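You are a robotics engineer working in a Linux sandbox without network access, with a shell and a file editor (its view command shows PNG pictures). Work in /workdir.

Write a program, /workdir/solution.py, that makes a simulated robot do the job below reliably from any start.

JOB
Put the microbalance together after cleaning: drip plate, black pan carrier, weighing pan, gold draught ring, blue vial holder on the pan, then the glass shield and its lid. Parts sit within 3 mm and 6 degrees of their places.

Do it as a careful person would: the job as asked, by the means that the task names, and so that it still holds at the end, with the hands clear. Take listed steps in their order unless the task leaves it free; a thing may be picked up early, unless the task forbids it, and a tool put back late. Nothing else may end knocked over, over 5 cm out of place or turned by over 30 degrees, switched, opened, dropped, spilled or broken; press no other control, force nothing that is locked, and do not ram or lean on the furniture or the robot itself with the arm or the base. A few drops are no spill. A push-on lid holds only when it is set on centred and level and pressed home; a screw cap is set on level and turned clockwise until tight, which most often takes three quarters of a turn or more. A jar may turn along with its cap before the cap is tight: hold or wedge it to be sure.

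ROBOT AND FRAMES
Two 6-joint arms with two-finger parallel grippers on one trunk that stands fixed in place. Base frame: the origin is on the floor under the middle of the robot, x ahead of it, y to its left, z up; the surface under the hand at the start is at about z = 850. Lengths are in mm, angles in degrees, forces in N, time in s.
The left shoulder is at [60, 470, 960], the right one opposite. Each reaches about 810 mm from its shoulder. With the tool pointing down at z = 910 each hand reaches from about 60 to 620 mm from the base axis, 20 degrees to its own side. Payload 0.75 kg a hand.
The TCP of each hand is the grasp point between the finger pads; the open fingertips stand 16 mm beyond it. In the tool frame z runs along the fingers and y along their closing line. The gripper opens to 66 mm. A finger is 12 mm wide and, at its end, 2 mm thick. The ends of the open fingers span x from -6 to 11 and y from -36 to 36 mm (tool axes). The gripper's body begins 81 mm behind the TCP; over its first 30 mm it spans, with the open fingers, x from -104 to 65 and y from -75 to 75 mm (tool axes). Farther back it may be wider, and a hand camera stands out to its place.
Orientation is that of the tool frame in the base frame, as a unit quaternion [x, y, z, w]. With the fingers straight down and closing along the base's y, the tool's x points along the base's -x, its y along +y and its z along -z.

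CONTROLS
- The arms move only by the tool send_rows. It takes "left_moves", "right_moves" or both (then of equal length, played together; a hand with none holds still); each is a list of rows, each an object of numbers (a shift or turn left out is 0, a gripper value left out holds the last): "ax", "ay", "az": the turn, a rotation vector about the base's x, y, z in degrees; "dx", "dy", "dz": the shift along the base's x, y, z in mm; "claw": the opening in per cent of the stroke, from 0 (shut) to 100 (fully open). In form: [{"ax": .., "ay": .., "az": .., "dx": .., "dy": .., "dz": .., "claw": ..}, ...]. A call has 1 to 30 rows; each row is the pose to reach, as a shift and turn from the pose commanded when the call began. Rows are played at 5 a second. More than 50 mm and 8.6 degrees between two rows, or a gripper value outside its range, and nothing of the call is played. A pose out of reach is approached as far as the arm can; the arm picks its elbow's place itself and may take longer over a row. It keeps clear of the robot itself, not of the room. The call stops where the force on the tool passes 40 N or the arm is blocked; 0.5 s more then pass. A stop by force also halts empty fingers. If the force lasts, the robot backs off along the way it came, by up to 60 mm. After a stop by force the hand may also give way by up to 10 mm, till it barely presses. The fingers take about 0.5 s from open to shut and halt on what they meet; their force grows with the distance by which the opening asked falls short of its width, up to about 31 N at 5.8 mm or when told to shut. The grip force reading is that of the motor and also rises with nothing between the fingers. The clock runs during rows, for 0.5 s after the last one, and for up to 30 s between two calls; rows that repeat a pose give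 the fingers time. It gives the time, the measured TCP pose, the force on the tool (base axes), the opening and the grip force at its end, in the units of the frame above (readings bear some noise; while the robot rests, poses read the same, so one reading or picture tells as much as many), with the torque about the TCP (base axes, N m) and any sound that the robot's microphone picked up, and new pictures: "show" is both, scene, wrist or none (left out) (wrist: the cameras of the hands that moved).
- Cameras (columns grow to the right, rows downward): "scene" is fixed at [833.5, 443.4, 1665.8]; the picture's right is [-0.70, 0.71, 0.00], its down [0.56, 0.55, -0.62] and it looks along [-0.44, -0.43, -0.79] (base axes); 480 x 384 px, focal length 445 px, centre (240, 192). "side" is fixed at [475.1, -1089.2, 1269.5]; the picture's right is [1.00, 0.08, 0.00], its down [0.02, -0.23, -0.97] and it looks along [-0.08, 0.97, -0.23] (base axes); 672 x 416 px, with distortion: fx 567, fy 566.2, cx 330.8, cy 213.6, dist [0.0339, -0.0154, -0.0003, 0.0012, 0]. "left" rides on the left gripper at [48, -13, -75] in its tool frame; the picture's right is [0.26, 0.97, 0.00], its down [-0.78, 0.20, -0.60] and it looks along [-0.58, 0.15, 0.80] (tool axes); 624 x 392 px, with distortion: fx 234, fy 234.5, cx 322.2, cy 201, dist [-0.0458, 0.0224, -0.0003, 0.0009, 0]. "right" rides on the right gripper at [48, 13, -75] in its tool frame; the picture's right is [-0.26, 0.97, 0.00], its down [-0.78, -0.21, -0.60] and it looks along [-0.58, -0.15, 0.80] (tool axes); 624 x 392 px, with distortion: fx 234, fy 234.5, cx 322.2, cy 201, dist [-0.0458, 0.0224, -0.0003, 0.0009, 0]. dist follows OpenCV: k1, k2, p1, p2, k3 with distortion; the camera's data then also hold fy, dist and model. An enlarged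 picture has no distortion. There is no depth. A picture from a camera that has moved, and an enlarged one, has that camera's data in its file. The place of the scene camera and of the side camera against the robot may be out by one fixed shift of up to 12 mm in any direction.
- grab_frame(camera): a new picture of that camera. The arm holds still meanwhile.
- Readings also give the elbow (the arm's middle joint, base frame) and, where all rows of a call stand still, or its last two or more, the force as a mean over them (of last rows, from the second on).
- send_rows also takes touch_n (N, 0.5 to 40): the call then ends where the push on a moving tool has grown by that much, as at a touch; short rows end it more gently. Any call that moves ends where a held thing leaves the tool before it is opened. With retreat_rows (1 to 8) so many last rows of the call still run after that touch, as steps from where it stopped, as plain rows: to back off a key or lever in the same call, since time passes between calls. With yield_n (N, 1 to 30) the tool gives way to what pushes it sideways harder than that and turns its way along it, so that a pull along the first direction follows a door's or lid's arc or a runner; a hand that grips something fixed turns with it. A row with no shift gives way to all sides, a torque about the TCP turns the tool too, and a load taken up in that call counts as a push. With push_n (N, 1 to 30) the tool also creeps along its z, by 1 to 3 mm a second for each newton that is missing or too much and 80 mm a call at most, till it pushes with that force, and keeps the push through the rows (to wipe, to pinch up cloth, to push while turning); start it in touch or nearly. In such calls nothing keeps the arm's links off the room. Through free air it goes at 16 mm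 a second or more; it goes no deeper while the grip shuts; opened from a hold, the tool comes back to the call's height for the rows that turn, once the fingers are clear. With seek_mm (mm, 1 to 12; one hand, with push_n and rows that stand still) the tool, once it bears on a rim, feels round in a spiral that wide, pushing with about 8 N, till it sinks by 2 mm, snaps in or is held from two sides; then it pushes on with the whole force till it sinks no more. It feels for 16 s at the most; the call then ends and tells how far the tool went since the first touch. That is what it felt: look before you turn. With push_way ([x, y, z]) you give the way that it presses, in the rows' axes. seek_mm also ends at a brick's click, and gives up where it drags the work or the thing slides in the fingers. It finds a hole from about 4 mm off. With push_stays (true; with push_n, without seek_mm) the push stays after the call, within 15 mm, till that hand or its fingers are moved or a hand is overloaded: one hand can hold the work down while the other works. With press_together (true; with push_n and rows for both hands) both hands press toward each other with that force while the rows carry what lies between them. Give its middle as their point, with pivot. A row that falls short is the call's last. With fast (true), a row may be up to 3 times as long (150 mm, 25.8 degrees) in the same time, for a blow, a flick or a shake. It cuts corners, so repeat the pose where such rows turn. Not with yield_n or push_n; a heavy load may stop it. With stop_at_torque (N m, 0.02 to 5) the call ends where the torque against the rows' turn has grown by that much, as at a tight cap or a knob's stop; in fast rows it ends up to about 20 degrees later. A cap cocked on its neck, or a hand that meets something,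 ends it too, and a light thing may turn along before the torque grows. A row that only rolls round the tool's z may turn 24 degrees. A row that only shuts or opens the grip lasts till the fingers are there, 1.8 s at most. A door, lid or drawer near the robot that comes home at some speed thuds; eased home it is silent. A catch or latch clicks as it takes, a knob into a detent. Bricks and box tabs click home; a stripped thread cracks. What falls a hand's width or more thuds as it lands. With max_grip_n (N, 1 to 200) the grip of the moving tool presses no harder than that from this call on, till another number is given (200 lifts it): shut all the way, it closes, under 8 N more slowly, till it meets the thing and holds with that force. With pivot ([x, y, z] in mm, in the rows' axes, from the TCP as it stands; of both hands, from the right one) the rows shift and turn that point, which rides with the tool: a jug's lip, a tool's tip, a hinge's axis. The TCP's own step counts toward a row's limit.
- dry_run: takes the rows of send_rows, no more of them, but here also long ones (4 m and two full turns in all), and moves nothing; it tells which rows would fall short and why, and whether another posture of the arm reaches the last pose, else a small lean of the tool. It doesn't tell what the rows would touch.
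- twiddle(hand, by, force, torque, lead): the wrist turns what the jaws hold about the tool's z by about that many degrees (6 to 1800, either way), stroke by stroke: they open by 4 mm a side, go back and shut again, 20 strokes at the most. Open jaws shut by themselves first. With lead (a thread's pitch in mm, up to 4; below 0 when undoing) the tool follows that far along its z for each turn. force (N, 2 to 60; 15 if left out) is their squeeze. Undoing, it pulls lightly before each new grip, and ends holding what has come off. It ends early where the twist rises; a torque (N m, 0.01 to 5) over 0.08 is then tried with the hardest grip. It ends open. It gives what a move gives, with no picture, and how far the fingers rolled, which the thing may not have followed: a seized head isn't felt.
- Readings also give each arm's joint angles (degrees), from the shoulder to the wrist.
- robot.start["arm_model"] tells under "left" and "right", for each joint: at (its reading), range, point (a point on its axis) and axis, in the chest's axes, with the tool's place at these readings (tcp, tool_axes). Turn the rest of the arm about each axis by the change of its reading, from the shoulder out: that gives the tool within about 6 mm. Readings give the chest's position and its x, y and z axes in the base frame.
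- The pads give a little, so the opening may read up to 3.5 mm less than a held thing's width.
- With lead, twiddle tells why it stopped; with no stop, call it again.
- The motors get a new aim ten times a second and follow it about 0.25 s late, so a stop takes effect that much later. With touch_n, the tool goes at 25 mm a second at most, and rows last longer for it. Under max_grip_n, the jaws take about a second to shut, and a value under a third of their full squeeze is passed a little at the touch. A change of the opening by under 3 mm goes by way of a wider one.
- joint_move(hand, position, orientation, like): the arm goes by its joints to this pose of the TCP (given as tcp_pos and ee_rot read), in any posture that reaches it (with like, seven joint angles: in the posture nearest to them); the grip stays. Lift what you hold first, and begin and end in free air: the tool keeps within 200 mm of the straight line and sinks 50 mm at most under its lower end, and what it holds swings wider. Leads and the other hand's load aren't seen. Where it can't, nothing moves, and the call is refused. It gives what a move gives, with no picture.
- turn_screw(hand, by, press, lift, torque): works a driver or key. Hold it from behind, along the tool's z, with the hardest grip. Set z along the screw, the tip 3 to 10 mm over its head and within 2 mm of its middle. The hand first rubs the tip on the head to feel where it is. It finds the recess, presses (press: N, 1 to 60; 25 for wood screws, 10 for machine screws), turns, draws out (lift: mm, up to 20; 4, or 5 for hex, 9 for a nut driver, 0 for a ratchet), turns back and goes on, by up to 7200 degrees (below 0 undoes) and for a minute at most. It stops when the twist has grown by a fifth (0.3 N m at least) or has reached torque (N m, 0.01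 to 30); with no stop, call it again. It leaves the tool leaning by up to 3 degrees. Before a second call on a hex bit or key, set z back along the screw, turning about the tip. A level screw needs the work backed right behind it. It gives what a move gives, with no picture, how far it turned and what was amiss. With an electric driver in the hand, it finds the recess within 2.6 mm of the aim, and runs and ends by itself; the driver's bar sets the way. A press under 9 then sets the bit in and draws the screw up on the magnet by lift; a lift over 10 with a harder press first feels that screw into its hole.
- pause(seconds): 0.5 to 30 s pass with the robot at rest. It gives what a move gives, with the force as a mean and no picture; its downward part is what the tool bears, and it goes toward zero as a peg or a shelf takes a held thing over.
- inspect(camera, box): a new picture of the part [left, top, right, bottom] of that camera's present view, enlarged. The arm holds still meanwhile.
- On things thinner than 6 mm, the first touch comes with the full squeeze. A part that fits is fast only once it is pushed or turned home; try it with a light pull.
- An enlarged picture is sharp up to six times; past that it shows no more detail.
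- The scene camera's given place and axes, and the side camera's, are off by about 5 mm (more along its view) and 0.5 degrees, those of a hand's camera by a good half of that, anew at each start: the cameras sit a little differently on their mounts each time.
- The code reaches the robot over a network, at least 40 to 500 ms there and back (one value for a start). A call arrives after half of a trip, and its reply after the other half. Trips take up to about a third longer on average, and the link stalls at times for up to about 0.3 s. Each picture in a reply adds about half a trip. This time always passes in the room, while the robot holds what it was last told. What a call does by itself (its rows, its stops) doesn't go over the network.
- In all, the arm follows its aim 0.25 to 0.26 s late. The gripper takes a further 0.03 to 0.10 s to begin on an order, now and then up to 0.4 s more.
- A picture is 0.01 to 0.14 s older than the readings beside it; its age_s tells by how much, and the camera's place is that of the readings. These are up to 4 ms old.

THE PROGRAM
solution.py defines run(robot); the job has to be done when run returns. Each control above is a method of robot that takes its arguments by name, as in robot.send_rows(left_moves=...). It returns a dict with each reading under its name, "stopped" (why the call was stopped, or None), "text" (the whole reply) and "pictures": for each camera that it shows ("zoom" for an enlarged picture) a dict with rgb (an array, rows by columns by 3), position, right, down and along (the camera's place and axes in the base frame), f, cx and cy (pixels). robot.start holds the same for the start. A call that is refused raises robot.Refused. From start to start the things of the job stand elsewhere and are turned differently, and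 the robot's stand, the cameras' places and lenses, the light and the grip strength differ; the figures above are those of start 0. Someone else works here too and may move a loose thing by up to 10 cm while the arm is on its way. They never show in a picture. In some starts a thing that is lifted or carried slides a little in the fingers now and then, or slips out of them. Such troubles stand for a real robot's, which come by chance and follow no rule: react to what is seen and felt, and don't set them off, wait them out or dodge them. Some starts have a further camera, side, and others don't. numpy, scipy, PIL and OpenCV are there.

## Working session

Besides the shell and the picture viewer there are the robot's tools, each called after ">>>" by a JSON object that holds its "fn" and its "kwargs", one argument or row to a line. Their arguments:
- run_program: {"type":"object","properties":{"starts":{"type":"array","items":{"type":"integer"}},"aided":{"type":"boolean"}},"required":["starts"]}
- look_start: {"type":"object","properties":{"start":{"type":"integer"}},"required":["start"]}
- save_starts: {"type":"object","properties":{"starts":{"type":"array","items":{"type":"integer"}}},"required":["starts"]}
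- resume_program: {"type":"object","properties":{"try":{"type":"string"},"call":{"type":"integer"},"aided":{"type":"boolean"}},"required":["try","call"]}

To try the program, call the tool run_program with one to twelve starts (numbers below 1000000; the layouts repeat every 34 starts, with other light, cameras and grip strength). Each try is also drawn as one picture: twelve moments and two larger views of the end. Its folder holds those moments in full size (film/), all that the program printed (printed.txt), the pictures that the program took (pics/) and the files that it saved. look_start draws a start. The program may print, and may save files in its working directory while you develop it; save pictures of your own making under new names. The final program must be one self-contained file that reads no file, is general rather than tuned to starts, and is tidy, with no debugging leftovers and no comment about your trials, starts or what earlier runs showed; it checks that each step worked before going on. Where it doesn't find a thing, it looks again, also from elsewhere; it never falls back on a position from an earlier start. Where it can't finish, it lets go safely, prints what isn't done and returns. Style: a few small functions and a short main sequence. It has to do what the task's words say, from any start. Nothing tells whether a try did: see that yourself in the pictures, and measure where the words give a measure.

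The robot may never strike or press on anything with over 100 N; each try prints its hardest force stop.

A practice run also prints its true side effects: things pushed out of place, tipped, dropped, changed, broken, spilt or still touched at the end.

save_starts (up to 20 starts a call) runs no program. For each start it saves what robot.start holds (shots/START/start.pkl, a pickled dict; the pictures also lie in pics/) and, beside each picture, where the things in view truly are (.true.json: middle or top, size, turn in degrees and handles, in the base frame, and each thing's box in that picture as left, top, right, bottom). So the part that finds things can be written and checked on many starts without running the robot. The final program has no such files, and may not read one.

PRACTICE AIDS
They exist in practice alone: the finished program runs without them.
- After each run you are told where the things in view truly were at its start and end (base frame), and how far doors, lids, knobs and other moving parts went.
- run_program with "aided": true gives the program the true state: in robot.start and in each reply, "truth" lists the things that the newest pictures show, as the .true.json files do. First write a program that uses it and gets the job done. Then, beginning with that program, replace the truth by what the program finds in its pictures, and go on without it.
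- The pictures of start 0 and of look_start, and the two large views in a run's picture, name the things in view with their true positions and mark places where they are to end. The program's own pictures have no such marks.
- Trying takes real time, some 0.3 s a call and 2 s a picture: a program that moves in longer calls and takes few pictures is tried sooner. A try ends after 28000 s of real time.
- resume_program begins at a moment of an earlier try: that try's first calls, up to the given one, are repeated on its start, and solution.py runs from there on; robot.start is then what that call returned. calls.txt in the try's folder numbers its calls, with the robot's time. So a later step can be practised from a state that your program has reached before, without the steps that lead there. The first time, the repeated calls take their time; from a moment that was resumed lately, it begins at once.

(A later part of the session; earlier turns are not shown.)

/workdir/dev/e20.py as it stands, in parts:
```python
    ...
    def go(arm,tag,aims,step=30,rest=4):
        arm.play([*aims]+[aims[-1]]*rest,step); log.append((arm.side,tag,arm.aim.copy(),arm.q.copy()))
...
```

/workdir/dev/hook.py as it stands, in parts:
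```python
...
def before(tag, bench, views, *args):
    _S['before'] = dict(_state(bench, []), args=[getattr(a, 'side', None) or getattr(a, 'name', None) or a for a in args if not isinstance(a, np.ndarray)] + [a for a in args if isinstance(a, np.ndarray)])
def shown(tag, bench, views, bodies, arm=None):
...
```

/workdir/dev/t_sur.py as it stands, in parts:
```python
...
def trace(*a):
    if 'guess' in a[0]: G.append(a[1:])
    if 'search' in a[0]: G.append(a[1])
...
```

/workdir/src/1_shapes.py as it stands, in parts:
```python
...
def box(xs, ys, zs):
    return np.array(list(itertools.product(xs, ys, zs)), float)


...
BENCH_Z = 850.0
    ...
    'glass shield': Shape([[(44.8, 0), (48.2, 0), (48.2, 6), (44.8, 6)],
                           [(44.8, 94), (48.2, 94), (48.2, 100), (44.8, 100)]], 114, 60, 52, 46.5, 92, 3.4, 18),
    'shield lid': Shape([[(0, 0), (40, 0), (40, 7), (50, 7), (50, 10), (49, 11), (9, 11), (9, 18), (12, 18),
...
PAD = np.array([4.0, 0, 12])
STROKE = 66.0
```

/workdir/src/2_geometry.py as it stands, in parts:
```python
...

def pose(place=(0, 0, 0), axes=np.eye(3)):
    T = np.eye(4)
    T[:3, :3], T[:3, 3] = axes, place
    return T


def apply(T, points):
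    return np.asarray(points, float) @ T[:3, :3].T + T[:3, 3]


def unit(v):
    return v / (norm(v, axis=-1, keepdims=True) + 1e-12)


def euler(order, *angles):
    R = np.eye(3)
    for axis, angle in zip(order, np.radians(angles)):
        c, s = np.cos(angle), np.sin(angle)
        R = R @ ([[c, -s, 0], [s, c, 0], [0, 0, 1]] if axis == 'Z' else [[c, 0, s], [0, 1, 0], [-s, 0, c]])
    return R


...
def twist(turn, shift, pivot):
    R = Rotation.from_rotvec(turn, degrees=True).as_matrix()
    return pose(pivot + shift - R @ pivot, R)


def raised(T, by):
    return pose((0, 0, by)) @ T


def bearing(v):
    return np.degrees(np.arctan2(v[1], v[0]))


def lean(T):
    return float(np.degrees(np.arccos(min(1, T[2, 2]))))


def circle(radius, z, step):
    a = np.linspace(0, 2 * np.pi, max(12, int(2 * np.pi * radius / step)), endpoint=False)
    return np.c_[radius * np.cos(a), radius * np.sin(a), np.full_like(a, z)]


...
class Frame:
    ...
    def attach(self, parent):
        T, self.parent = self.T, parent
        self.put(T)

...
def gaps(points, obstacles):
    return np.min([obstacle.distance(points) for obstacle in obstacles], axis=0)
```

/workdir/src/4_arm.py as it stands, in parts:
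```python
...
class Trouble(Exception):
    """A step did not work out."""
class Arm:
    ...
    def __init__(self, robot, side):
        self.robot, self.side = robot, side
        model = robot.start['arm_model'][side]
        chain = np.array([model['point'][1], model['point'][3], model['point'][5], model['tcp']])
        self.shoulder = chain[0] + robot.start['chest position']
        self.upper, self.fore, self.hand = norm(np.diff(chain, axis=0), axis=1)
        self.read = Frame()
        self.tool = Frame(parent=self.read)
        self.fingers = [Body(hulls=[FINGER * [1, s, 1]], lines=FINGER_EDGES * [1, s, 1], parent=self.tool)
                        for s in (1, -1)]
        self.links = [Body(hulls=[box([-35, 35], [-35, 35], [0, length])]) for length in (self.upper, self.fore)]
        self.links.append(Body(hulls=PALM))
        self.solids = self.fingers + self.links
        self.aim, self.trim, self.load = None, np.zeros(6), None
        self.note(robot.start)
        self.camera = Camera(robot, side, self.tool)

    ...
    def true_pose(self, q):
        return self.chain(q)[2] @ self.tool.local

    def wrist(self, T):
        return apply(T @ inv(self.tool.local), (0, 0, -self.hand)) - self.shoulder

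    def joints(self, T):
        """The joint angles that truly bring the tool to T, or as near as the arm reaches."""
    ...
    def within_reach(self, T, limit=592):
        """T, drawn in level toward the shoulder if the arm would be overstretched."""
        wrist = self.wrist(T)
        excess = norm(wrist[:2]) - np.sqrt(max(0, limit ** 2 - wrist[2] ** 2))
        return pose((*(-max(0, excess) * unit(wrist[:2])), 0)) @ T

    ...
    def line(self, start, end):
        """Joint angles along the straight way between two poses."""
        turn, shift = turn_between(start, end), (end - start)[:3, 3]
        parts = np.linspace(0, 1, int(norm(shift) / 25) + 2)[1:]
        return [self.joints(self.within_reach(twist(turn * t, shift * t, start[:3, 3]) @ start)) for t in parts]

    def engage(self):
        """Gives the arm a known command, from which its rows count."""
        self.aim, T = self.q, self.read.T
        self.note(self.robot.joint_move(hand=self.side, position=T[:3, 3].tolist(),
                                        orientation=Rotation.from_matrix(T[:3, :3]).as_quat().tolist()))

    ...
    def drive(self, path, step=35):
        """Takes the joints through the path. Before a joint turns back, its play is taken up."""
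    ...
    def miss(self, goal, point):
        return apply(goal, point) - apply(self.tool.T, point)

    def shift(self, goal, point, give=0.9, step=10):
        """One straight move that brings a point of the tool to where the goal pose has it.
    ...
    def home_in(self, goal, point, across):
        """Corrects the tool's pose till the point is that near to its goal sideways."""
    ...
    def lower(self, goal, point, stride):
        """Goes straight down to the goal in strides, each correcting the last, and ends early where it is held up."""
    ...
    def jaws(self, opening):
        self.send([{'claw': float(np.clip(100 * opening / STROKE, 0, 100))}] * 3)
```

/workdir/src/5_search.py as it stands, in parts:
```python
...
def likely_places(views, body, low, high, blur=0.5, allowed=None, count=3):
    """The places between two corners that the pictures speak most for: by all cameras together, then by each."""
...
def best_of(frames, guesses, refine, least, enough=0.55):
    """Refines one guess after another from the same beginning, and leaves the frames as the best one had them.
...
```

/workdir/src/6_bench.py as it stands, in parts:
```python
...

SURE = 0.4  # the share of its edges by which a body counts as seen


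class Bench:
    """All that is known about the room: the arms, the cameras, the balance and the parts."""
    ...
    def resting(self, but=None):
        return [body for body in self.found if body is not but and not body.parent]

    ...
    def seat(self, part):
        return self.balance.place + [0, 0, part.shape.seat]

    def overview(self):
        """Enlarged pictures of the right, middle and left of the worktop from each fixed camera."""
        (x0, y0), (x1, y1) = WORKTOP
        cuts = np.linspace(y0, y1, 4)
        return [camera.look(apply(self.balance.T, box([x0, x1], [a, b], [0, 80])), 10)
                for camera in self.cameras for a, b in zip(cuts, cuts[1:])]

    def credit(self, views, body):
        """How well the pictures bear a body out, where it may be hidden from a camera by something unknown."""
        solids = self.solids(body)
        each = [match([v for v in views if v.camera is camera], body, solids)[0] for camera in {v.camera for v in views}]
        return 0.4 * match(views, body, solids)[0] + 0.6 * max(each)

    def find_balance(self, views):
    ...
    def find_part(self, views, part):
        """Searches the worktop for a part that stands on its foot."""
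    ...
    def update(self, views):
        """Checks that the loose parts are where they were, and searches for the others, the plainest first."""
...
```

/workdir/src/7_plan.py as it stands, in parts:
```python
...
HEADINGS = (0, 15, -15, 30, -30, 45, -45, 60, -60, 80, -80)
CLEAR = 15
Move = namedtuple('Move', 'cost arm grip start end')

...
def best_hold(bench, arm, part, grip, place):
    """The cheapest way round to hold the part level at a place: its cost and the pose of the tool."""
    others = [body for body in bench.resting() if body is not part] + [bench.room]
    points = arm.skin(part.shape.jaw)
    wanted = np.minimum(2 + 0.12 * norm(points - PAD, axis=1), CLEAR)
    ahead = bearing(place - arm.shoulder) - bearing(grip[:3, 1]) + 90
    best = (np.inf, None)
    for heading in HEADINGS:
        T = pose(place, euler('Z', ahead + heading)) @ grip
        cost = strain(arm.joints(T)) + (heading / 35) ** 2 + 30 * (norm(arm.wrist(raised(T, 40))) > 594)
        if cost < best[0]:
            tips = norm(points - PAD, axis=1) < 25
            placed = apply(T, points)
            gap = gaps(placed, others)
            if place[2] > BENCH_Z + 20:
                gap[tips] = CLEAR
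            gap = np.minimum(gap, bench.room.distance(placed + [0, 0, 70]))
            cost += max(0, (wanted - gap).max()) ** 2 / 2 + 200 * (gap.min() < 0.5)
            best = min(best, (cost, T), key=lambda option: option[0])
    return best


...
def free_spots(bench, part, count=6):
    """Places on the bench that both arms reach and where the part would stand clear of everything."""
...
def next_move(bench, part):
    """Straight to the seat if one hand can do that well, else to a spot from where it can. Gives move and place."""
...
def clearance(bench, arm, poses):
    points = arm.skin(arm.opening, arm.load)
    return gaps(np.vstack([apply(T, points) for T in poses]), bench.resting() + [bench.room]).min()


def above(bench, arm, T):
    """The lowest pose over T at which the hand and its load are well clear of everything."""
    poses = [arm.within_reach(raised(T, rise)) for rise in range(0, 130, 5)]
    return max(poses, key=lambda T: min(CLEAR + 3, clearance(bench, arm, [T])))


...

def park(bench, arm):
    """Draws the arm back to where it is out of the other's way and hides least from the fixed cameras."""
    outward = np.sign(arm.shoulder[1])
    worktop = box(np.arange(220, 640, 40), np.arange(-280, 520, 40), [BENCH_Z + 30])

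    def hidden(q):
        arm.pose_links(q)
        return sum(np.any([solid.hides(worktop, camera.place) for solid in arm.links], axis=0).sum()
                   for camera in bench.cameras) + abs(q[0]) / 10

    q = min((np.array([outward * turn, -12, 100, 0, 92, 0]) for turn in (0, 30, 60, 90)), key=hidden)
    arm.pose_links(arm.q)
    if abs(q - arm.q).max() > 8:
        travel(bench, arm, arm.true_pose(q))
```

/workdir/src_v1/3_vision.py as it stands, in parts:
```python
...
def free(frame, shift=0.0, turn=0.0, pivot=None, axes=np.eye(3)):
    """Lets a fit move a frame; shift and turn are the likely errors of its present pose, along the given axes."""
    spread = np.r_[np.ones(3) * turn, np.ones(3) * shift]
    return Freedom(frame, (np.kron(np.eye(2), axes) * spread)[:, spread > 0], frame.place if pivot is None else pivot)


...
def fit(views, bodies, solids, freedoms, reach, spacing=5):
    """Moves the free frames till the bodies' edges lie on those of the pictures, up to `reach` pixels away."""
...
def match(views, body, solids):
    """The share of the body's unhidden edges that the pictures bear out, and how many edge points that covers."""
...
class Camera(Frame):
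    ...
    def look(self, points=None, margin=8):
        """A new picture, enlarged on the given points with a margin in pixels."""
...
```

```bash
cd /workdir && cp -r src /tmp/src_det && (python dev/t_sur.py a $(seq 0 19) > /tmp/a.txt 2>&1 &  python dev/t_sur.py a $(seq 20 39) > /tmp/b.txt 2>&1 &) ; sleep 3; python - <<'EOF'
s=open('/workdir/src/6_bench.py').read()
s=s.rstrip('\n')+'''

    def sight_part(self, arm, part, doubt):
        """Finds the hand's true pose, which is in doubt by so many mm, from how its camera sees a resting part."""
        view = arm.camera.look(apply(part.T, part.corners), 22 * doubt)
        bodies, solids, place = self.resting(), self.solids(), part.place
        before('sight_part', self, [view], arm, part, doubt)  #DBG

        def guesses():
            yield place
            yield from likely_places([view], part, place[:2] - 4 * doubt, place[:2] + 4 * doubt, blur=2)

        def refine(seen):
            arm.tool.put(pose(place - seen) @ arm.tool.T)
            if doubt > FINE:
                fit([view], bodies, solids, [free(arm.tool, doubt, 2.5)], 48)
            fit([view], bodies, solids, [free(arm.tool, FINE, 0.7), free(part, (1, 1, 0))], 12)
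            return match([view], part, solids)[0]

        seen = best_of([arm.tool, part], guesses(), refine, SURE, 0.5)
        shown('sight_part', self, [view], [part], arm)  #DBG
        if not seen:
            raise Trouble('the %s is not where it was' % part.name)
        arm.sighted = True

    def close_ups(self, arm, points, doubt):
        """Pictures of the points from the hand's camera and the fixed ones, and freedoms for the fixed ones' aim."""
        views = [arm.camera.look(points, 8 * doubt)] + [camera.look(points, 2.5 * doubt) for camera in self.cameras]
        return views, [free(camera, turn=0.02) for camera in self.cameras]

    def sight_load(self, arm, place, doubt):
        """Finds how the held part lies in the hand, and the hand's true pose over the place where it is to go."""
        part, solids = arm.load, self.solids()
        views, aims = self.close_ups(arm, np.vstack([apply(part.T, part.corners), place + circle(55, 0, 20)]), doubt)
        before('sight_load', self, views, arm, place, doubt)  #DBG

        def in_hand(scale):
            axes = euler('Z', bearing(arm.tool.T[:3, 1]) - 90)
            turn = np.array([4 if part.shape.wall else 1, 5, 0])
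            return free(part, scale * np.array([2.5, 0.5, 2.5]), scale * turn, apply(arm.tool.T, PAD), axes)

        def refine(slip):
            part.local = twist([0, slip[0], 0], 0, PAD) @ part.local @ pose((0, 0, -slip[1]))
            fit(views[:1], [part], solids, [in_hand(1)], 45 if doubt > FINE or any(slip) else 18)
            if doubt > FINE:
                fit(views, self.found, solids, [free(arm.tool, doubt, 2.5)], 72)
            fit(views, self.found, solids, [free(arm.tool, FINE, 0.7), in_hand(0.5), *aims], 12)
            return min(match(views[:1], part, solids)[0], self.credit(views[1:], part) + 0.1)

        slips = [(turn, slide) for turn in (0, 12, -12, 25, -25) for slide in (0, 6)]
        seen = best_of([arm.tool, part, *self.cameras], slips, refine, SURE, 0.5)
        shown('sight_load', self, views, [part, self.balance], arm)  #DBG
        if not seen:
            raise Trouble('the %s cannot be made out in the hand' % part.name)

    def check_home(self, arm, part):
        """Measures how a part that was let go on the balance sits there."""
        views, aims = self.close_ups(arm, np.vstack([apply(part.T, part.corners), part.place + circle(55, 0, 20)]), 3)

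        def refine(spread):
            freedoms = [free(arm.tool, FINE, 0.7), free(part, spread, (spread, spread, 0)), *aims]
            fit(views, self.found, self.solids(), freedoms, 9 * spread)
            return match(views, part, self.solids())[0]

        seen = best_of([arm.tool, part, *self.cameras], (2, 5, 5), refine, SURE, 0.5)
        part.home = seen and norm(part.place - self.seat(part)) < 2.5 and lean(part.T) < 4
        shown('released', self, views, [p for p in self.parts if p.home or p is part], arm)  #DBG
        trace('result', part.name, part.home, part.place - self.seat(part), round(lean(part.T), 1))  #DBG
        if not part.home:
            raise Trouble('the %s does not sit right' % part.name)


'''
s=s.replace("SURE = 0.4  # the share of its edges by which a body counts as seen\n","SURE = 0.4  # the share of its edges by which a body counts as seen\nWILD, ROUGH, FINE = 12, 5, 1.5  # how far a hand's true pose is in doubt: at first, after a long and after a short move\n")
open('/workdir/src/6_bench.py','w').write(s)

s=open('/workdir/src/4_arm.py').read()
s=s.replace("self.aim, self.trim, self.load = None, np.zeros(6), None","self.aim, self.trim, self.load, self.sighted = None, np.zeros(6), None, False")
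open('/workdir/src/4_arm.py','w').write(s)

s=open('/workdir/src/7_plan.py').read()
s=s.replace("CLEAR = 15\n","CLEAR, WELL_CLEAR = 15, 26  # the room that a hand needs when it has just been sighted, and on its way\n")
s=s.replace("others = [body for body in bench.resting() if body is not part] + [bench.room]","others = bench.resting(but=part) + [bench.room]")
s=s.replace("    others = [body for body in bench.resting() if body is not part]\n    room = np.min([gaps(spots + [0, 0, z], others) for z in (-40, 8)], axis=0) - part.radius","    room = np.min([gaps(spots + [0, 0, z], bench.resting(but=part)) for z in (-40, 8)], axis=0) - part.radius")
a=s.index('def above('); b=s.index('def park(')
s=s[:a]+'''def backed_off(bench, arm, T, way=UP):
    """The nearest pose from T in that direction at which the hand and its load are well clear of everything."""
    poses = {far: arm.within_reach(pose(unit(way) * far) @ T) for far in range(0, 160, 5)}
    return poses[max(poses, key=lambda far: min(WELL_CLEAR, clearance(bench, arm, [poses[far]])) - far / 15)]


def route(bench, arm, goal, level, back):
    """A way up to a level, across (drawn in by `back` at the middle) and down; and the room that it leaves."""
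    start = arm.tool.T
    first, last = (arm.within_reach(raised(T, max(0, level - T[2, 3]))) for T in (start, goal))
    a, b = arm.joints(first), arm.joints(last)
    middle = arm.true_pose((a + b) / 2)
    middle = arm.joints(pose((*(-back * unit(arm.wrist(middle)[:2])), 0)) @ middle)
    rise, fall = arm.line(start, first), arm.line(last, goal)
    room = [WELL_CLEAR, clearance(bench, arm, map(arm.true_pose, np.linspace([a, middle], [middle, b], 16).reshape(-1, 6)))]
    for end, way in ((start, rise), (goal, fall)):
        tight = max(0, CLEAR - clearance(bench, arm, [end]))
        room.append(clearance(bench, arm, map(arm.true_pose, way)) + tight + WELL_CLEAR - CLEAR)
    return [*rise, middle, b, *fall], min(room)


def travel(bench, arm, goal):
    """Moves the hand to the goal: an empty one high over all parts, a loaded one slowly and as low as is clear."""
    lowest = min(arm.tool.place[2], goal[2, 3]) if arm.load else BENCH_Z + 150
    ways = {(up, back): route(bench, arm, goal, lowest + up, back) for up in range(0, 240, 20) for back in (0, 70)}
    up, back = max(ways, key=lambda way: ways[way][1] - sum(way) / 30)
    path, room = ways[up, back]
    trace('travel', arm.side, up, back, round(room, 1))  #DBG
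    if room < 7:
        raise Trouble('there is no clear way for the %s hand' % arm.side)
    arm.drive(path, 16 if arm.load else 32)
    trace('    left', arm.miss(goal, PAD))  #DBG


def fly_over(bench, arm, place):
    """Brings the hand to where its camera looks down on a place and all round it."""
    heading = euler('Z', bearing(place - arm.shoulder))
    T = pose((*place[:2], BENCH_Z), heading) @ pose((-110, 0, 190), euler('Y', 165))
    travel(bench, arm, backed_off(bench, arm, T, -heading[:, 0]))


'''+s[b:]
open('/workdir/src/7_plan.py','w').write(s)
s=open('/workdir/src/2_geometry.py').read()
s=s.replace("def pose(place","UP = np.array([0, 0, 1.0])\n\n\ndef pose(place",1)
open('/workdir/src/2_geometry.py','w').write(s)
s=open('/workdir/src/1_shapes.py').read()
s=s.replace("114, 60, 52, 46.5, 92, 3.4, 18)","114, 60, 52, 46.5, 86, 3.4, 18)")
open('/workdir/src/1_shapes.py','w').write(s)
EOF
cat > src/8_handle.py <<'EOF'
# ---------------------------------------------------------------- handling

def holds(arm, part):
    return max(0.4, part.shape.width - 3.5) < arm.opening < part.shape.width + 2.5


def level_at(arm, place):
    """The pose of the tool that holds its load level at a place, turned as it is now."""
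    part = arm.load
    T = twist(unit(np.cross(part.T[:3, 2], UP)) * lean(part.T), 0, part.place) @ arm.tool.T
    return pose(place - part.place) @ T


def rise(bench, arm):
    arm.drive(arm.line(arm.tool.T, backed_off(bench, arm, arm.tool.T)), step=8)


def close_on(arm, part, side):
    """Shuts the jaws, which square the part up between them."""
    arm.jaws(0)
    trace('grip', part.name, arm.opening, apply(inv(part.T), apply(arm.tool.T, PAD)))  #DBG
    if not holds(arm, part):
        arm.jaws(part.shape.jaw)
        raise Trouble('the hand missed the ' + part.name)
    arm.load, part.home = part, False
    part.attach(arm.tool)
    axis, pad = part.local[:3, 2], apply(inv(part.local), PAD)
    part.local = twist(np.cross([0, 1, 0], axis) * np.degrees(axis[1]), 0, PAD) @ part.local
    part.local = pose((0, -side - apply(part.local, (0, 0, pad[2]))[1], 0)) @ part.local


def let_go(arm):
    part, arm.load = arm.load, None
    part.attach(None)
    arm.jaws(min(part.shape.jaw, part.shape.width + 8))


def pick(bench, part, move):
    arm, shape = move.arm, part.shape
    grip, over = inv(part.T) @ move.start, part.height - shape.pad + 11
    arm.jaws(shape.jaw)
    if not arm.sighted:
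        fly_over(bench, arm, part.place)
        bench.sight_part(arm, part, WILD)
    travel(bench, arm, backed_off(bench, arm, raised(part.T @ grip, over), UP - move.start[:3, 2]))
    bench.sight_part(arm, part, ROUGH)
    arm.shift(raised(part.T @ grip, over + 4), PAD)
    bench.sight_part(arm, part, FINE)
    arm.home_in(raised(part.T @ grip, over), PAD, min(1.5, (shape.jaw - shape.width) / 3))
    arm.lower(part.T @ grip, PAD, stride=9)
    if norm(arm.miss(part.T @ grip, PAD)) > 4:
        raise Trouble('the fingers do not get round the ' + part.name)
    close_on(arm, part, np.sign(move.grip[1, 3]) * shape.wall)
    rise(bench, arm)
    if not holds(arm, part):
        raise Trouble('the %s slipped out' % part.name)


def put(bench, part, move, place):
    arm, shape = move.arm, part.shape
    on_seat = place[2] > BENCH_Z + 20
    hover, entry = (shape.hover - shape.seat, shape.entry - shape.seat) if on_seat else (18, 2)
    travel(bench, arm, backed_off(bench, arm, raised(move.end, hover + 10)))
    bench.sight_load(arm, place, ROUGH)
    arm.home_in(level_at(arm, place + UP * hover), part.local[:3, 3], 1.5)
    arm.lower(level_at(arm, place + UP * (entry + 7)), part.local[:3, 3], stride=12)
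    for _ in range(4):
        bench.sight_load(arm, place, FINE)
        arm.home_in(level_at(arm, place + UP * (entry + 4)), part.local[:3, 3], 0.7 if on_seat else 3)
        arm.lower(level_at(arm, place), part.local[:3, 3], stride=5)
        bench.sight_load(arm, place, FINE)
        if part.place[2] < place[2] + 2:
            break
        trace('BLOCKED', part.place - place)  #DBG
        arm.shift(raised(arm.tool.T, place[2] + entry + 7 - part.place[2]), PAD, give=2, step=4)
    else:
        raise Trouble('the %s does not go home' % part.name)
    let_go(arm)
    part.put(pose(np.r_[part.place[:2], place[2]]))
    rise(bench, arm)
    if on_seat:
        bench.check_home(arm, part)


def set_down(bench, arm):
    """Puts the held part back on the bench by feel."""
    part = arm.load
    grip = inv(part.local)
    grip = pose(axes=euler('Z', 90 - bearing(grip[:3, 1]))) @ grip
    cost, goal = min((best_hold(bench, arm, part, grip, spot) for spot in free_spots(bench, part)),
                     key=lambda hold: hold[0], default=(np.inf, None))
    if goal is None:
        raise Trouble('there is no room to put the %s down' % part.name)
    travel(bench, arm, backed_off(bench, arm, goal))
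    arm.lower(raised(goal, -6), part.local[:3, 3], stride=8)
    let_go(arm)


def clear_hands(bench):
    """Empties the hands and draws them back."""
    for arm in bench.arms:
        if arm.aim is None:
            arm.engage()
        if arm.load and arm.opening > 0.4:
            set_down(bench, arm)
        elif arm.load:
            bench.found.remove(arm.load)
            let_go(arm)
        park(bench, arm)


def search_by_hand(bench, part):
    """Looks for a part through the hands' cameras, from over one stretch of the worktop after another."""
    for place in apply(bench.balance.T, box([-60, -200], [-200, 0, 220], [0])):
        arm = min(bench.arms, key=lambda arm: norm(place - arm.shoulder))
        arm.jaws(STROKE)
        fly_over(bench, arm, place)
        view = arm.camera.look()
        fit([view], bench.resting(), bench.solids(), [free(arm.tool, ROUGH if arm.sighted else WILD, 2.5)], 48)
        bench.find_part([view], part)
        shown('by hand', bench, [view], [part], arm)  #DBG
        park(bench, arm)
        if part in bench.found:
            return
    raise Trouble('the %s is not to be found' % part.name)


def survey(bench):
    if bench.balance not in bench.found:
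        bench.find_balance([camera.look() for camera in bench.cameras])
    bench.update(bench.overview())


def bring(bench, part):
    """Takes the part to its seat, or to a spot from where the next move can."""
    if part not in bench.found:
        search_by_hand(bench, part)
    move, place = next_move(bench, part)
    pick(bench, part, move)
    put(bench, part, move, place)


def run(robot):
    bench, troubles = Bench(robot), 0
    for _ in range(40):
        try:
            clear_hands(bench)
            waiting = [part for part in bench.parts if not part.home]
            if not waiting or troubles >= 12:
                break
            survey(bench)
            bring(bench, waiting[0])
        except (Trouble, robot.Refused) as trouble:
            trace('TROUBLE', trouble)  #DBG
            print(trouble)
            troubles += 1
    missing = [part.name for part in bench.parts if not part.home]
    print('Not in place: ' + ', '.join(missing) if missing else 'The balance is put together.')
EOF
python tools/build.py; sleep 420; cat /tmp/a.txt /tmp/b.txt | grep -c ''; cat /tmp/a.txt /tmp/b.txt | grep 'MISS\|!!\|not' | cut -c1-260
```

```text
1144 lines
40
24 off [-5. -8.] [0.55] | plat 2.7 0.66 (0.00) | carr 5.6 0.71 (0.00) | pan 4.1 0.52 (0.27) | ring 5.2 0.67 (0.00) | hold 5.4 0.61 (0.00) | shie 6.0 0.50 (0.30)!! | lid 3.5 0.75 (0.00) 8s
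```

```bash
cd /workdir && ls && wc -l src/*
```

```text
dev
pics
runs
shots
solution.py
src
src_v1
start0
tools
view
   67 src/1_shapes.py
  164 src/2_geometry.py
  153 src/3_vision.py
  160 src/4_arm.py
   72 src/5_search.py
  158 src/6_bench.py
  148 src/7_plan.py
  158 src/8_handle.py
 1080 total
```

```bash
cd /workdir && cat src/1_*.py src/2_*.py src/3_*.py
```

```text
"""Puts the microbalance together.

The parts are bodies of revolution whose edges are fitted to the cameras' pictures. The same fit tells where
a hand truly is and how a part sits in it; between two looks the arm goes by its own readings.
Lengths are in mm and angles in degrees. A part's origin is the middle of its foot.
"""
import itertools
from collections import namedtuple

import cv2
import numpy as np
from numpy.linalg import inv, norm
from scipy.spatial import ConvexHull
from scipy.spatial.transform import Rotation


def box(xs, ys, zs):
    return np.array(list(itertools.product(xs, ys, zs)), float)


# ---------------------------------------------------------------- what things look like

BENCH_Z = 850.0

# outlines: sections (radius, height). hover, entry, seat: heights of the foot over the bench when it is clear of
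# the parts below, when it comes into its fit and when it is home. wall, pad: radius and height at which it is
# gripped. width, jaw: its thickness there, and the opening that goes round it.
Shape = namedtuple('Shape', 'outlines hover entry seat wall pad width jaw')
SHAPES = {
    'drip plate': Shape([[(9.5, 0), (42, 0), (42, 14), (40, 14), (40, 2.5), (27.8, 2.5), (27.8, 7), (26.5, 8.5),
                          (9.5, 8.5)]], 100, 63, 52, 41, 10, 2, 13),
    'pan carrier': Shape([[(0, 0), (9, 0), (9, 15), (19, 15), (19, 23), (18, 24), (0, 24)]],
                         100, 86, 68, 0, 20, 38, 52),
    'weighing pan': Shape([[(0, 0), (25, 0), (25, 14), (24, 15), (20, 15), (19, 13.5), (19, 8), (0, 8)]],
                          106, 92, 86.5, 0, 9, 50, 62),
    'draught ring': Shape([[(28.5, 0), (31.5, 0), (31.5, 46), (29.5, 46), (28.5, 45)]],
                          113, 61, 54.5, 0, 33, 63, 66),
    'vial holder': Shape([[(0, 0), (18, 0), (18, 4), (10, 4), (10, 40), (7.5, 40), (6.5, 39), (6.5, 6), (0, 6)]],
                         115, 101.5, 94.5, 0, 27, 20, 34),
    'glass shield': Shape([[(44.8, 0), (48.2, 0), (48.2, 6), (44.8, 6)],
                           [(44.8, 94), (48.2, 94), (48.2, 100), (44.8, 100)]], 114, 60, 52, 46.5, 86, 3.4, 18),
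    'shield lid': Shape([[(0, 0), (40, 0), (40, 7), (50, 7), (50, 10), (49, 11), (9, 11), (9, 18), (12, 18),
                          (12, 32), (11, 33), (0, 33)]], 166, 152, 145, 0, 24, 24, 38),
}

# The balance and the fume cell behind it, from the foot of the balance's pin; its display faces -x.
BALANCE = [[(0, 51), (53, 51), (53, 59), (50.2, 59), (48.7, 57.5), (48.7, 52), (9, 52), (9, 61), (7, 63), (3, 63),
            (3, 85), (2, 86), (0, 86)]]
HOUSING = np.vstack([box([-116], [-64, 64], [5, 20]), box([-64, 60], [-64, 64], [5, 50.9])])
FIXTURES = [box([-400, 200], [-900, 900], [-50, 0]), box([115, 200], [-900, 900], [0, 700]),
            box([75, 125], [-232, -168], [245, 345])]
WORKTOP = np.array([[-285, -380], [115, 420]])
WITHIN_REACH = np.array([[330, -350], [730, 450]])  # in the base frame: where the balance is looked for

# The hand, in the tool frame. A finger is given as if the gripper were shut.
FINGER = np.vstack([box([-1.2, 8.5], [0, 2.4], [15.4]), box([-11, 14.5], [2.7, 14], [-12]),
                    box([-23, 30], [6, 26], [-45]), box([-27, 30], [6, 30], [-75])])
FINGER_EDGES = np.array([[[5, -0.1, 15.45], [-1, 0, 15.35]], [[-1.53, -0.06, 14.27], [-19.81, 4.98, -36.55]],
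                         [[8.59, 2.45, 14.64], [14.12, 14.1, -12.44]], [[1.49, 2, -4.23], [-7.97, 4.57, -30.67]],
                         [[2.47, 1.92, -2.99], [5.66, 3.57, -19.48]]])
PALM = [box([-37, 37], [-55, 55], [-100, -78]), box([-30, 30], [-30, 30], [-215, -100]),
        box([-104, -30], [-24, 24], [-150, -85])]
HAND_CAMERA = box([37, 66], [-26, 26], [-100, -68])
PAD = np.array([4.0, 0, 12])
STROKE = 66.0


# ---------------------------------------------------------------- geometry

UP = np.array([0, 0, 1.0])


def pose(place=(0, 0, 0), axes=np.eye(3)):
    T = np.eye(4)
    T[:3, :3], T[:3, 3] = axes, place
    return T


def apply(T, points):
    return np.asarray(points, float) @ T[:3, :3].T + T[:3, 3]


def unit(v):
    return v / (norm(v, axis=-1, keepdims=True) + 1e-12)


def euler(order, *angles):
    R = np.eye(3)
    for axis, angle in zip(order, np.radians(angles)):
        c, s = np.cos(angle), np.sin(angle)
        R = R @ ([[c, -s, 0], [s, c, 0], [0, 0, 1]] if axis == 'Z' else [[c, 0, s], [0, 1, 0], [-s, 0, c]])
    return R


def turn_between(A, B):
    """The rotation vector that takes the axes of pose A to those of pose B."""
    return Rotation.from_matrix(B[:3, :3] @ A[:3, :3].T).as_rotvec(degrees=True)


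def twist(turn, shift, pivot):
    R = Rotation.from_rotvec(turn, degrees=True).as_matrix()
    return pose(pivot + shift - R @ pivot, R)


def raised(T, by):
    return pose((0, 0, by)) @ T


def bearing(v):
    return np.degrees(np.arctan2(v[1], v[0]))


def lean(T):
    return float(np.degrees(np.arccos(min(1, T[2, 2]))))


def circle(radius, z, step):
    a = np.linspace(0, 2 * np.pi, max(12, int(2 * np.pi * radius / step)), endpoint=False)
    return np.c_[radius * np.cos(a), radius * np.sin(a), np.full_like(a, z)]


def faces(points):
    return np.unique(ConvexHull(points).equations.round(6), axis=0)


def skin(hulls, step=9):
    """Points spread over convex hulls."""
    points = np.vstack([np.linspace(a, b, 30) for hull in hulls for a, b in itertools.combinations(hull, 2)])
    depth = np.min([(points @ f[:, :3].T + f[:, 3]).max(1) for f in map(faces, hulls)], axis=0)
    points = points[depth > -0.5]
    return points[np.unique((points / step).round(), axis=0, return_index=True)[1]]


class Frame:
    """A pose, which may ride on another frame."""

    def __init__(self, local=np.eye(4), parent=None):
        self.local, self.parent = np.array(local), parent

    @property
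    def T(self):
        return self.parent.T @ self.local if self.parent else self.local

    @property
    def place(self):
        return self.T[:3, 3].copy()

    def put(self, T):
        self.local = inv(self.parent.T) @ T if self.parent else np.array(T)

    def attach(self, parent):
        T, self.parent = self.T, parent
        self.put(T)

    def rides_on(self, other):
        return self is other or bool(self.parent and self.parent.rides_on(other))


class Body(Frame):
    """A solid of revolved outlines and convex hulls, with straight edges on it."""

    def __init__(self, outlines=(), hulls=(), lines=(), parent=None):
        super().__init__(parent=parent)
        self.outlines = [np.array(outline, float) for outline in outlines]
        self.hulls = [faces(hull) for hull in hulls]
        self.lines = lines
        rims = [rim for outline in outlines for rim in outline]
        self.tops = [a for a in rims if not any(b != a and b[0] >= a[0] and b[1] >= a[1] for b in rims)]
        self.corners = np.vstack([*hulls, *(circle(r, z, 15) for o in self.outlines for r, z in o)])

    def edges(self, eye, step):
        """Points along the edges and contours as seen from the eye, and their tangents, in the body's frame."""
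        points, tangents, lines = [], [], list(self.lines)
        far, toward = norm(eye[:2]), np.arctan2(eye[1], eye[0])
        for outline in self.outlines:
            out = unit(np.roll(outline, -1, 0) - outline)[:, ::-1] * [1, -1]
            outline = outline + 0.03 * unit(out + np.roll(out, 1, 0))
            for (r, z), (r2, z2), normal in zip(outline, np.roll(outline, -1, 0), out):
                if r > 1:
                    points.append(circle(r, z, step))
                    tangents.append(np.cross([0, 0, 1], points[-1]) / r)
                if normal[0] > 0.99 and z2 - z > 2.5 and far > r:
                    for a in toward + np.arccos(r / far) * np.array([-1, 1]):
                        lines.append([[q * np.cos(a), q * np.sin(a), h] for q, h in ((r + 0.02, z), (r2 + 0.02, z2))])
        for a, b in np.array(lines):
            count = max(1, int(norm(b - a) / step))
            points.append(np.linspace(a, b, 2 * count + 1)[1::2])
            tangents.append(np.tile(unit(b - a), (count, 1)))
        return np.vstack(points), np.vstack(tangents)

    def hides(self, points, eye):
        """Which of the points this body hides from the eye."""
        points, eye = apply(inv(self.T), points), apply(inv(self.T), eye)
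        middle = self.corners.mean(0)
        near = norm(np.cross(unit(eye - points), eye - middle), axis=1) < norm(self.corners - middle, axis=1).max() + 2
        p, d = points[near], eye - points[near]
        hit = np.zeros(len(p), bool)
        for f in self.hulls:
            slope = d @ f[:, :3].T + 1e-9
            t = -(p @ f[:, :3].T + f[:, 3]) / slope
            hit |= np.where(slope < 0, t, 0).max(1).clip(0) < np.where(slope > 0, t, 1).min(1).clip(None, 1)
        dd, pd, pp = ((u[:, :2] * v[:, :2]).sum(1, keepdims=True) for u, v in ((d, d), (p, d), (p, p)))
        for outline in self.outlines:
            (r, z), (dr, dz) = outline.T, (np.roll(outline, -1, 0) - outline + [0, 1e-6]).T
            t, dt = (z - p[:, 2:]) / (d[:, 2:] + 1e-9), dz / (d[:, 2:] + 1e-9)
            a, b, c = dd * dt ** 2 - dr ** 2 + 1e-15, (dd * t + pd) * dt - r * dr, dd * t ** 2 + 2 * pd * t + pp - r ** 2
            root = np.sqrt((b * b - a * c).clip(0))
            for u in ((-b - root) / a, (-b + root) / a):
                hit |= ((root > 0) & (u >= 0) & (u <= 1) & (t + u * dt > 0) & (t + u * dt < 1)).any(1)
        near[near] = hit
        return near

    def distance(self, points):
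        """How far the points keep from the body. All that lies under a revolved top counts as solid."""
        p = apply(inv(self.T), points)
        gaps = [np.maximum(norm(p[:, :2], axis=1) - r, p[:, 2] - z) for r, z in self.tops]
        return np.min(gaps + [(p @ f[:, :3].T + f[:, 3]).max(1) for f in self.hulls], axis=0)


class Part(Body):
    def __init__(self, name):
        self.name, self.shape = name, SHAPES[name]
        super().__init__(self.shape.outlines)
        self.radius, self.height = np.vstack(self.outlines).max(0)
        self.home = False


def gaps(points, obstacles):
    return np.min([obstacle.distance(points) for obstacle in obstacles], axis=0)


# ---------------------------------------------------------------- fitting bodies to pictures

Edges = namedtuple('Edges', 'view body points pixels normals pull')
Freedom = namedtuple('Freedom', 'frame moves pivot')
RANDOM = np.random.default_rng(0)


def picture_pose(picture):
    u, _, v = np.linalg.svd(np.c_[picture['right'], picture['down'], picture['along']])
    return pose(picture['position'], u @ v)


class View:
    """A picture without distortion, its gradients and the frame of the camera that took it."""

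    def __init__(self, picture, camera):
        self.camera, self.f, self.rgb = camera, picture['f'], picture['rgb']
        self.centre = np.array([picture['cx'], picture['cy']]) - 0.5
        self.size = np.array(self.rgb.shape[1::-1])
        if picture.get('dist') is not None:
            lens, ideal = (np.array([[self.f, 0, self.centre[0]], [0, fy, self.centre[1]], [0, 0, 1]])
                           for fy in (picture['fy'], self.f))
            maps = cv2.initUndistortRectifyMap(lens, np.array(picture['dist'], float), None, ideal,
                                               self.rgb.shape[1::-1], cv2.CV_32FC1)
            self.rgb = cv2.remap(self.rgb, *maps, cv2.INTER_CUBIC, borderMode=cv2.BORDER_REPLICATE)
        self.tone = cv2.GaussianBlur(np.sqrt(self.rgb.astype(np.float32) + 10) * 22, (0, 0), 0.8)
        self.gx, self.gy = cv2.Scharr(self.tone, -1, 1, 0) / 32, cv2.Scharr(self.tone, -1, 0, 1) / 32
        self.noise = max(0.3, float(np.percentile(np.sqrt((self.gx ** 2 + self.gy ** 2).mean(2)), 30)))

    def project(self, points):
        p = apply(inv(self.camera.T), points)
        depth = p[..., 2].clip(1)
        return self.centre + self.f * p[..., :2] / depth[..., None], depth

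    def edges(self, body, solids, spacing, framed=True):
        """The edges of a body that should show here. `pull` is the pixels across an edge per mm of shift."""
        T, axes, eye = body.T, self.camera.T[:3, :3], self.camera.place
        step = max(0.7, spacing * norm(apply(T, body.corners.mean(0)) - eye) / self.f)
        points, tangents = body.edges(apply(inv(T), eye), step)
        points, tangents = apply(T, points), tangents @ T[:3, :3].T
        pixels, depth = self.project(points)
        shown = (depth > 10) & (((pixels > 2) & (pixels < self.size - 3)).all(1) | (not framed))
        for solid in solids:
            if shown.any():
                shown[shown] = ~solid.hides(points[shown], eye)
        across = np.cross(points - eye, tangents)[shown] @ axes
        across /= norm(across[:, :2], axis=1, keepdims=True) + 1e-12
        pull = across @ axes.T * (self.f / depth[shown])[:, None]
        return Edges(self, body, points[shown], pixels[shown], across[:, :2], pull)

    def peaks(self, edges, reach):
        """Offsets and strengths of the picture's edges that run along the given ones, within `reach` pixels."""
        steps = np.arange(-reach - 1, reach + 2)
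        x, y = np.float32(edges.pixels.T[..., None] + edges.normals.T[..., None] * steps)
        gx, gy = (cv2.remap(g, x, y, cv2.INTER_LINEAR) for g in (self.gx, self.gy))
        nx, ny = np.float32(edges.normals.T[..., None, None])
        across, along = (np.sqrt((g ** 2).mean(2)) for g in (gx * nx + gy * ny, gx * ny - gy * nx))
        before, here, after = across[:, :-2], across[:, 1:-1], across[:, 2:]
        clear = (here - 1.5 * along[:, 1:-1] - self.noise).clip(0) * ((here > before) & (here >= after))
        offset = steps[1:-1] + (clear > 0) * 0.5 * (before - after) / np.minimum(before - 2 * here + after, -1e-6)
        best = np.argsort(-clear, axis=1)[:, :max(4, reach // 4)]
        return (np.take_along_axis(a, best, 1) for a in (np.float32(offset), clear / (clear + 3 * self.noise)))


def free(frame, shift=0.0, turn=0.0, pivot=None, axes=np.eye(3)):
    """Lets a fit move a frame; shift and turn are the likely errors of its present pose, along the given axes."""
    spread = np.r_[np.ones(3) * turn, np.ones(3) * shift]
    return Freedom(frame, (np.kron(np.eye(2), axes) * spread)[:, spread > 0], frame.place if pivot is None else pivot)


def slopes(edges, freedoms):
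    """Pixels across each edge for a unit step of each freedom."""
    return np.hstack([(edges.body.rides_on(frame) - edges.view.camera.rides_on(frame))
                      * np.c_[np.radians(np.cross(edges.points - pivot, edges.pull)), edges.pull] @ moves
                      for frame, moves, pivot in freedoms])


def best_step(J, offsets, strengths, reach, count, done, gain=0.15):
    """Anneals `count` random guesses; gives the step that lays most edges on peaks, and each edge's support."""
    size, rows, grid = J.shape[1], np.arange(len(J)), np.arange(-reach, reach + 0.1, 0.5, dtype=np.float32)

    def scatter(n, pixels):
        spread = inv(np.eye(size) + J.T @ J / len(J) * min(size, 6) / pixels ** 2)
        return RANDOM.standard_normal((n, size)) @ np.linalg.cholesky(spread).T

    x = np.vstack([np.zeros(size), scatter(count - 1, reach / 1.5)])
    for width in np.geomspace(max(reach / 6, 1), 0.8, 4 if count > 1 else 2).tolist():
        near = strengths[:, None] * np.exp(-0.5 * ((grid[:, None] - offsets[:, None]) / width) ** 2)
        weights, aims = near.max(2), np.take_along_axis(offsets, near.argmax(2), 1)
        weights[:, [0, -1]] = 0
        for _ in range(4):
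            moved = np.float32(x) @ J.T
            at = np.rint((moved + reach) * 2).astype(int).clip(0, 4 * reach)
            w = weights[rows, at]
            score = gain * w.sum(1) - 0.5 * ((x + done) ** 2).sum(1)
            stiff = np.eye(size) + gain / width ** 2 * ((w[:, None] * J.T) @ J)
            force = gain / width ** 2 * (w * (aims[rows, at] - moved)) @ J - (x + done)
            x = x + np.linalg.solve(stiff, force[..., None])[..., 0]
        order = np.argsort(-score)
        step, support, keep = x[order[0]], w[order[0]], x[order[:max(1, count // 6)]]
        x = np.vstack([keep, np.repeat(keep, 2, 0) + scatter(2 * len(keep), 3 * width)]) if count > 1 else keep
    return step, support, inv(stiff[order[0]])


def fit(views, bodies, solids, freedoms, reach, spacing=5):
    """Moves the free frames till the bodies' edges lie on those of the pictures, up to `reach` pixels away."""
    done = np.zeros(sum(f.moves.shape[1] for f in freedoms))
    stages = [(r, min(400, 8 * r)) for r in (reach, reach // 3, reach // 8) if r > 5] + [(4, 1), (3, 1)]
    for reach, count in stages:
        seen = [view.edges(body, solids, spacing * (1 + (reach > 30))) for view in views for body in bodies]
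        seen = [edges for edges in seen if len(edges.points)]
        if not seen:
            return
        J = np.float32(np.vstack([slopes(edges, freedoms) for edges in seen]))
        offsets, strengths = map(np.vstack, zip(*(edges.view.peaks(edges, reach) for edges in seen)))
        step, _, cov = best_step(J, offsets, strengths, reach, count, done)
        done += step
        for frame, moves, pivot in freedoms:
            motion, step = moves @ step[:moves.shape[1]], step[moves.shape[1]:]
            frame.put(twist(motion[:3], motion[3:], pivot) @ frame.T)
    return cov


def match(views, body, solids):
    """The share of the body's unhidden edges that the pictures bear out, and how many edge points that covers."""
    support = [np.zeros(0)]
    for view in views:
        edges = view.edges(body, solids, 4)
        if len(edges.points):
            offsets, strengths = view.peaks(edges, 3)
            support.append((strengths * np.exp(-0.5 * offsets ** 2)).max(1))
    support = np.concatenate(support)
    return float(support.sum() / (len(support) + 5)), len(support)


class Camera(Frame):
    def __init__(self, robot, name, parent=None):
        super().__init__(parent=parent)
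        self.robot, self.name = robot, name
        self.put(picture_pose(robot.start['pictures'][name]))
        self.first = View(robot.start['pictures'][name], self)

    def look(self, points=None, margin=8):
        """A new picture, enlarged on the given points with a margin in pixels."""
        size = self.first.size
        pixels = np.array([(0, 0), size]) if points is None else self.first.project(points)[0].clip(0, size)
        low, high = pixels.min(0), pixels.max(0)
        span = size * np.clip(((high - low + 2 * margin) / size).max(), 1 / 6, 1)
        corner = np.clip((low + high - span) / 2, 0, size - span)
        reply = self.robot.inspect(camera=self.name, box=[int(v) for v in (*corner, *(corner + span))])
        return View(reply['pictures']['zoom'], self)
```

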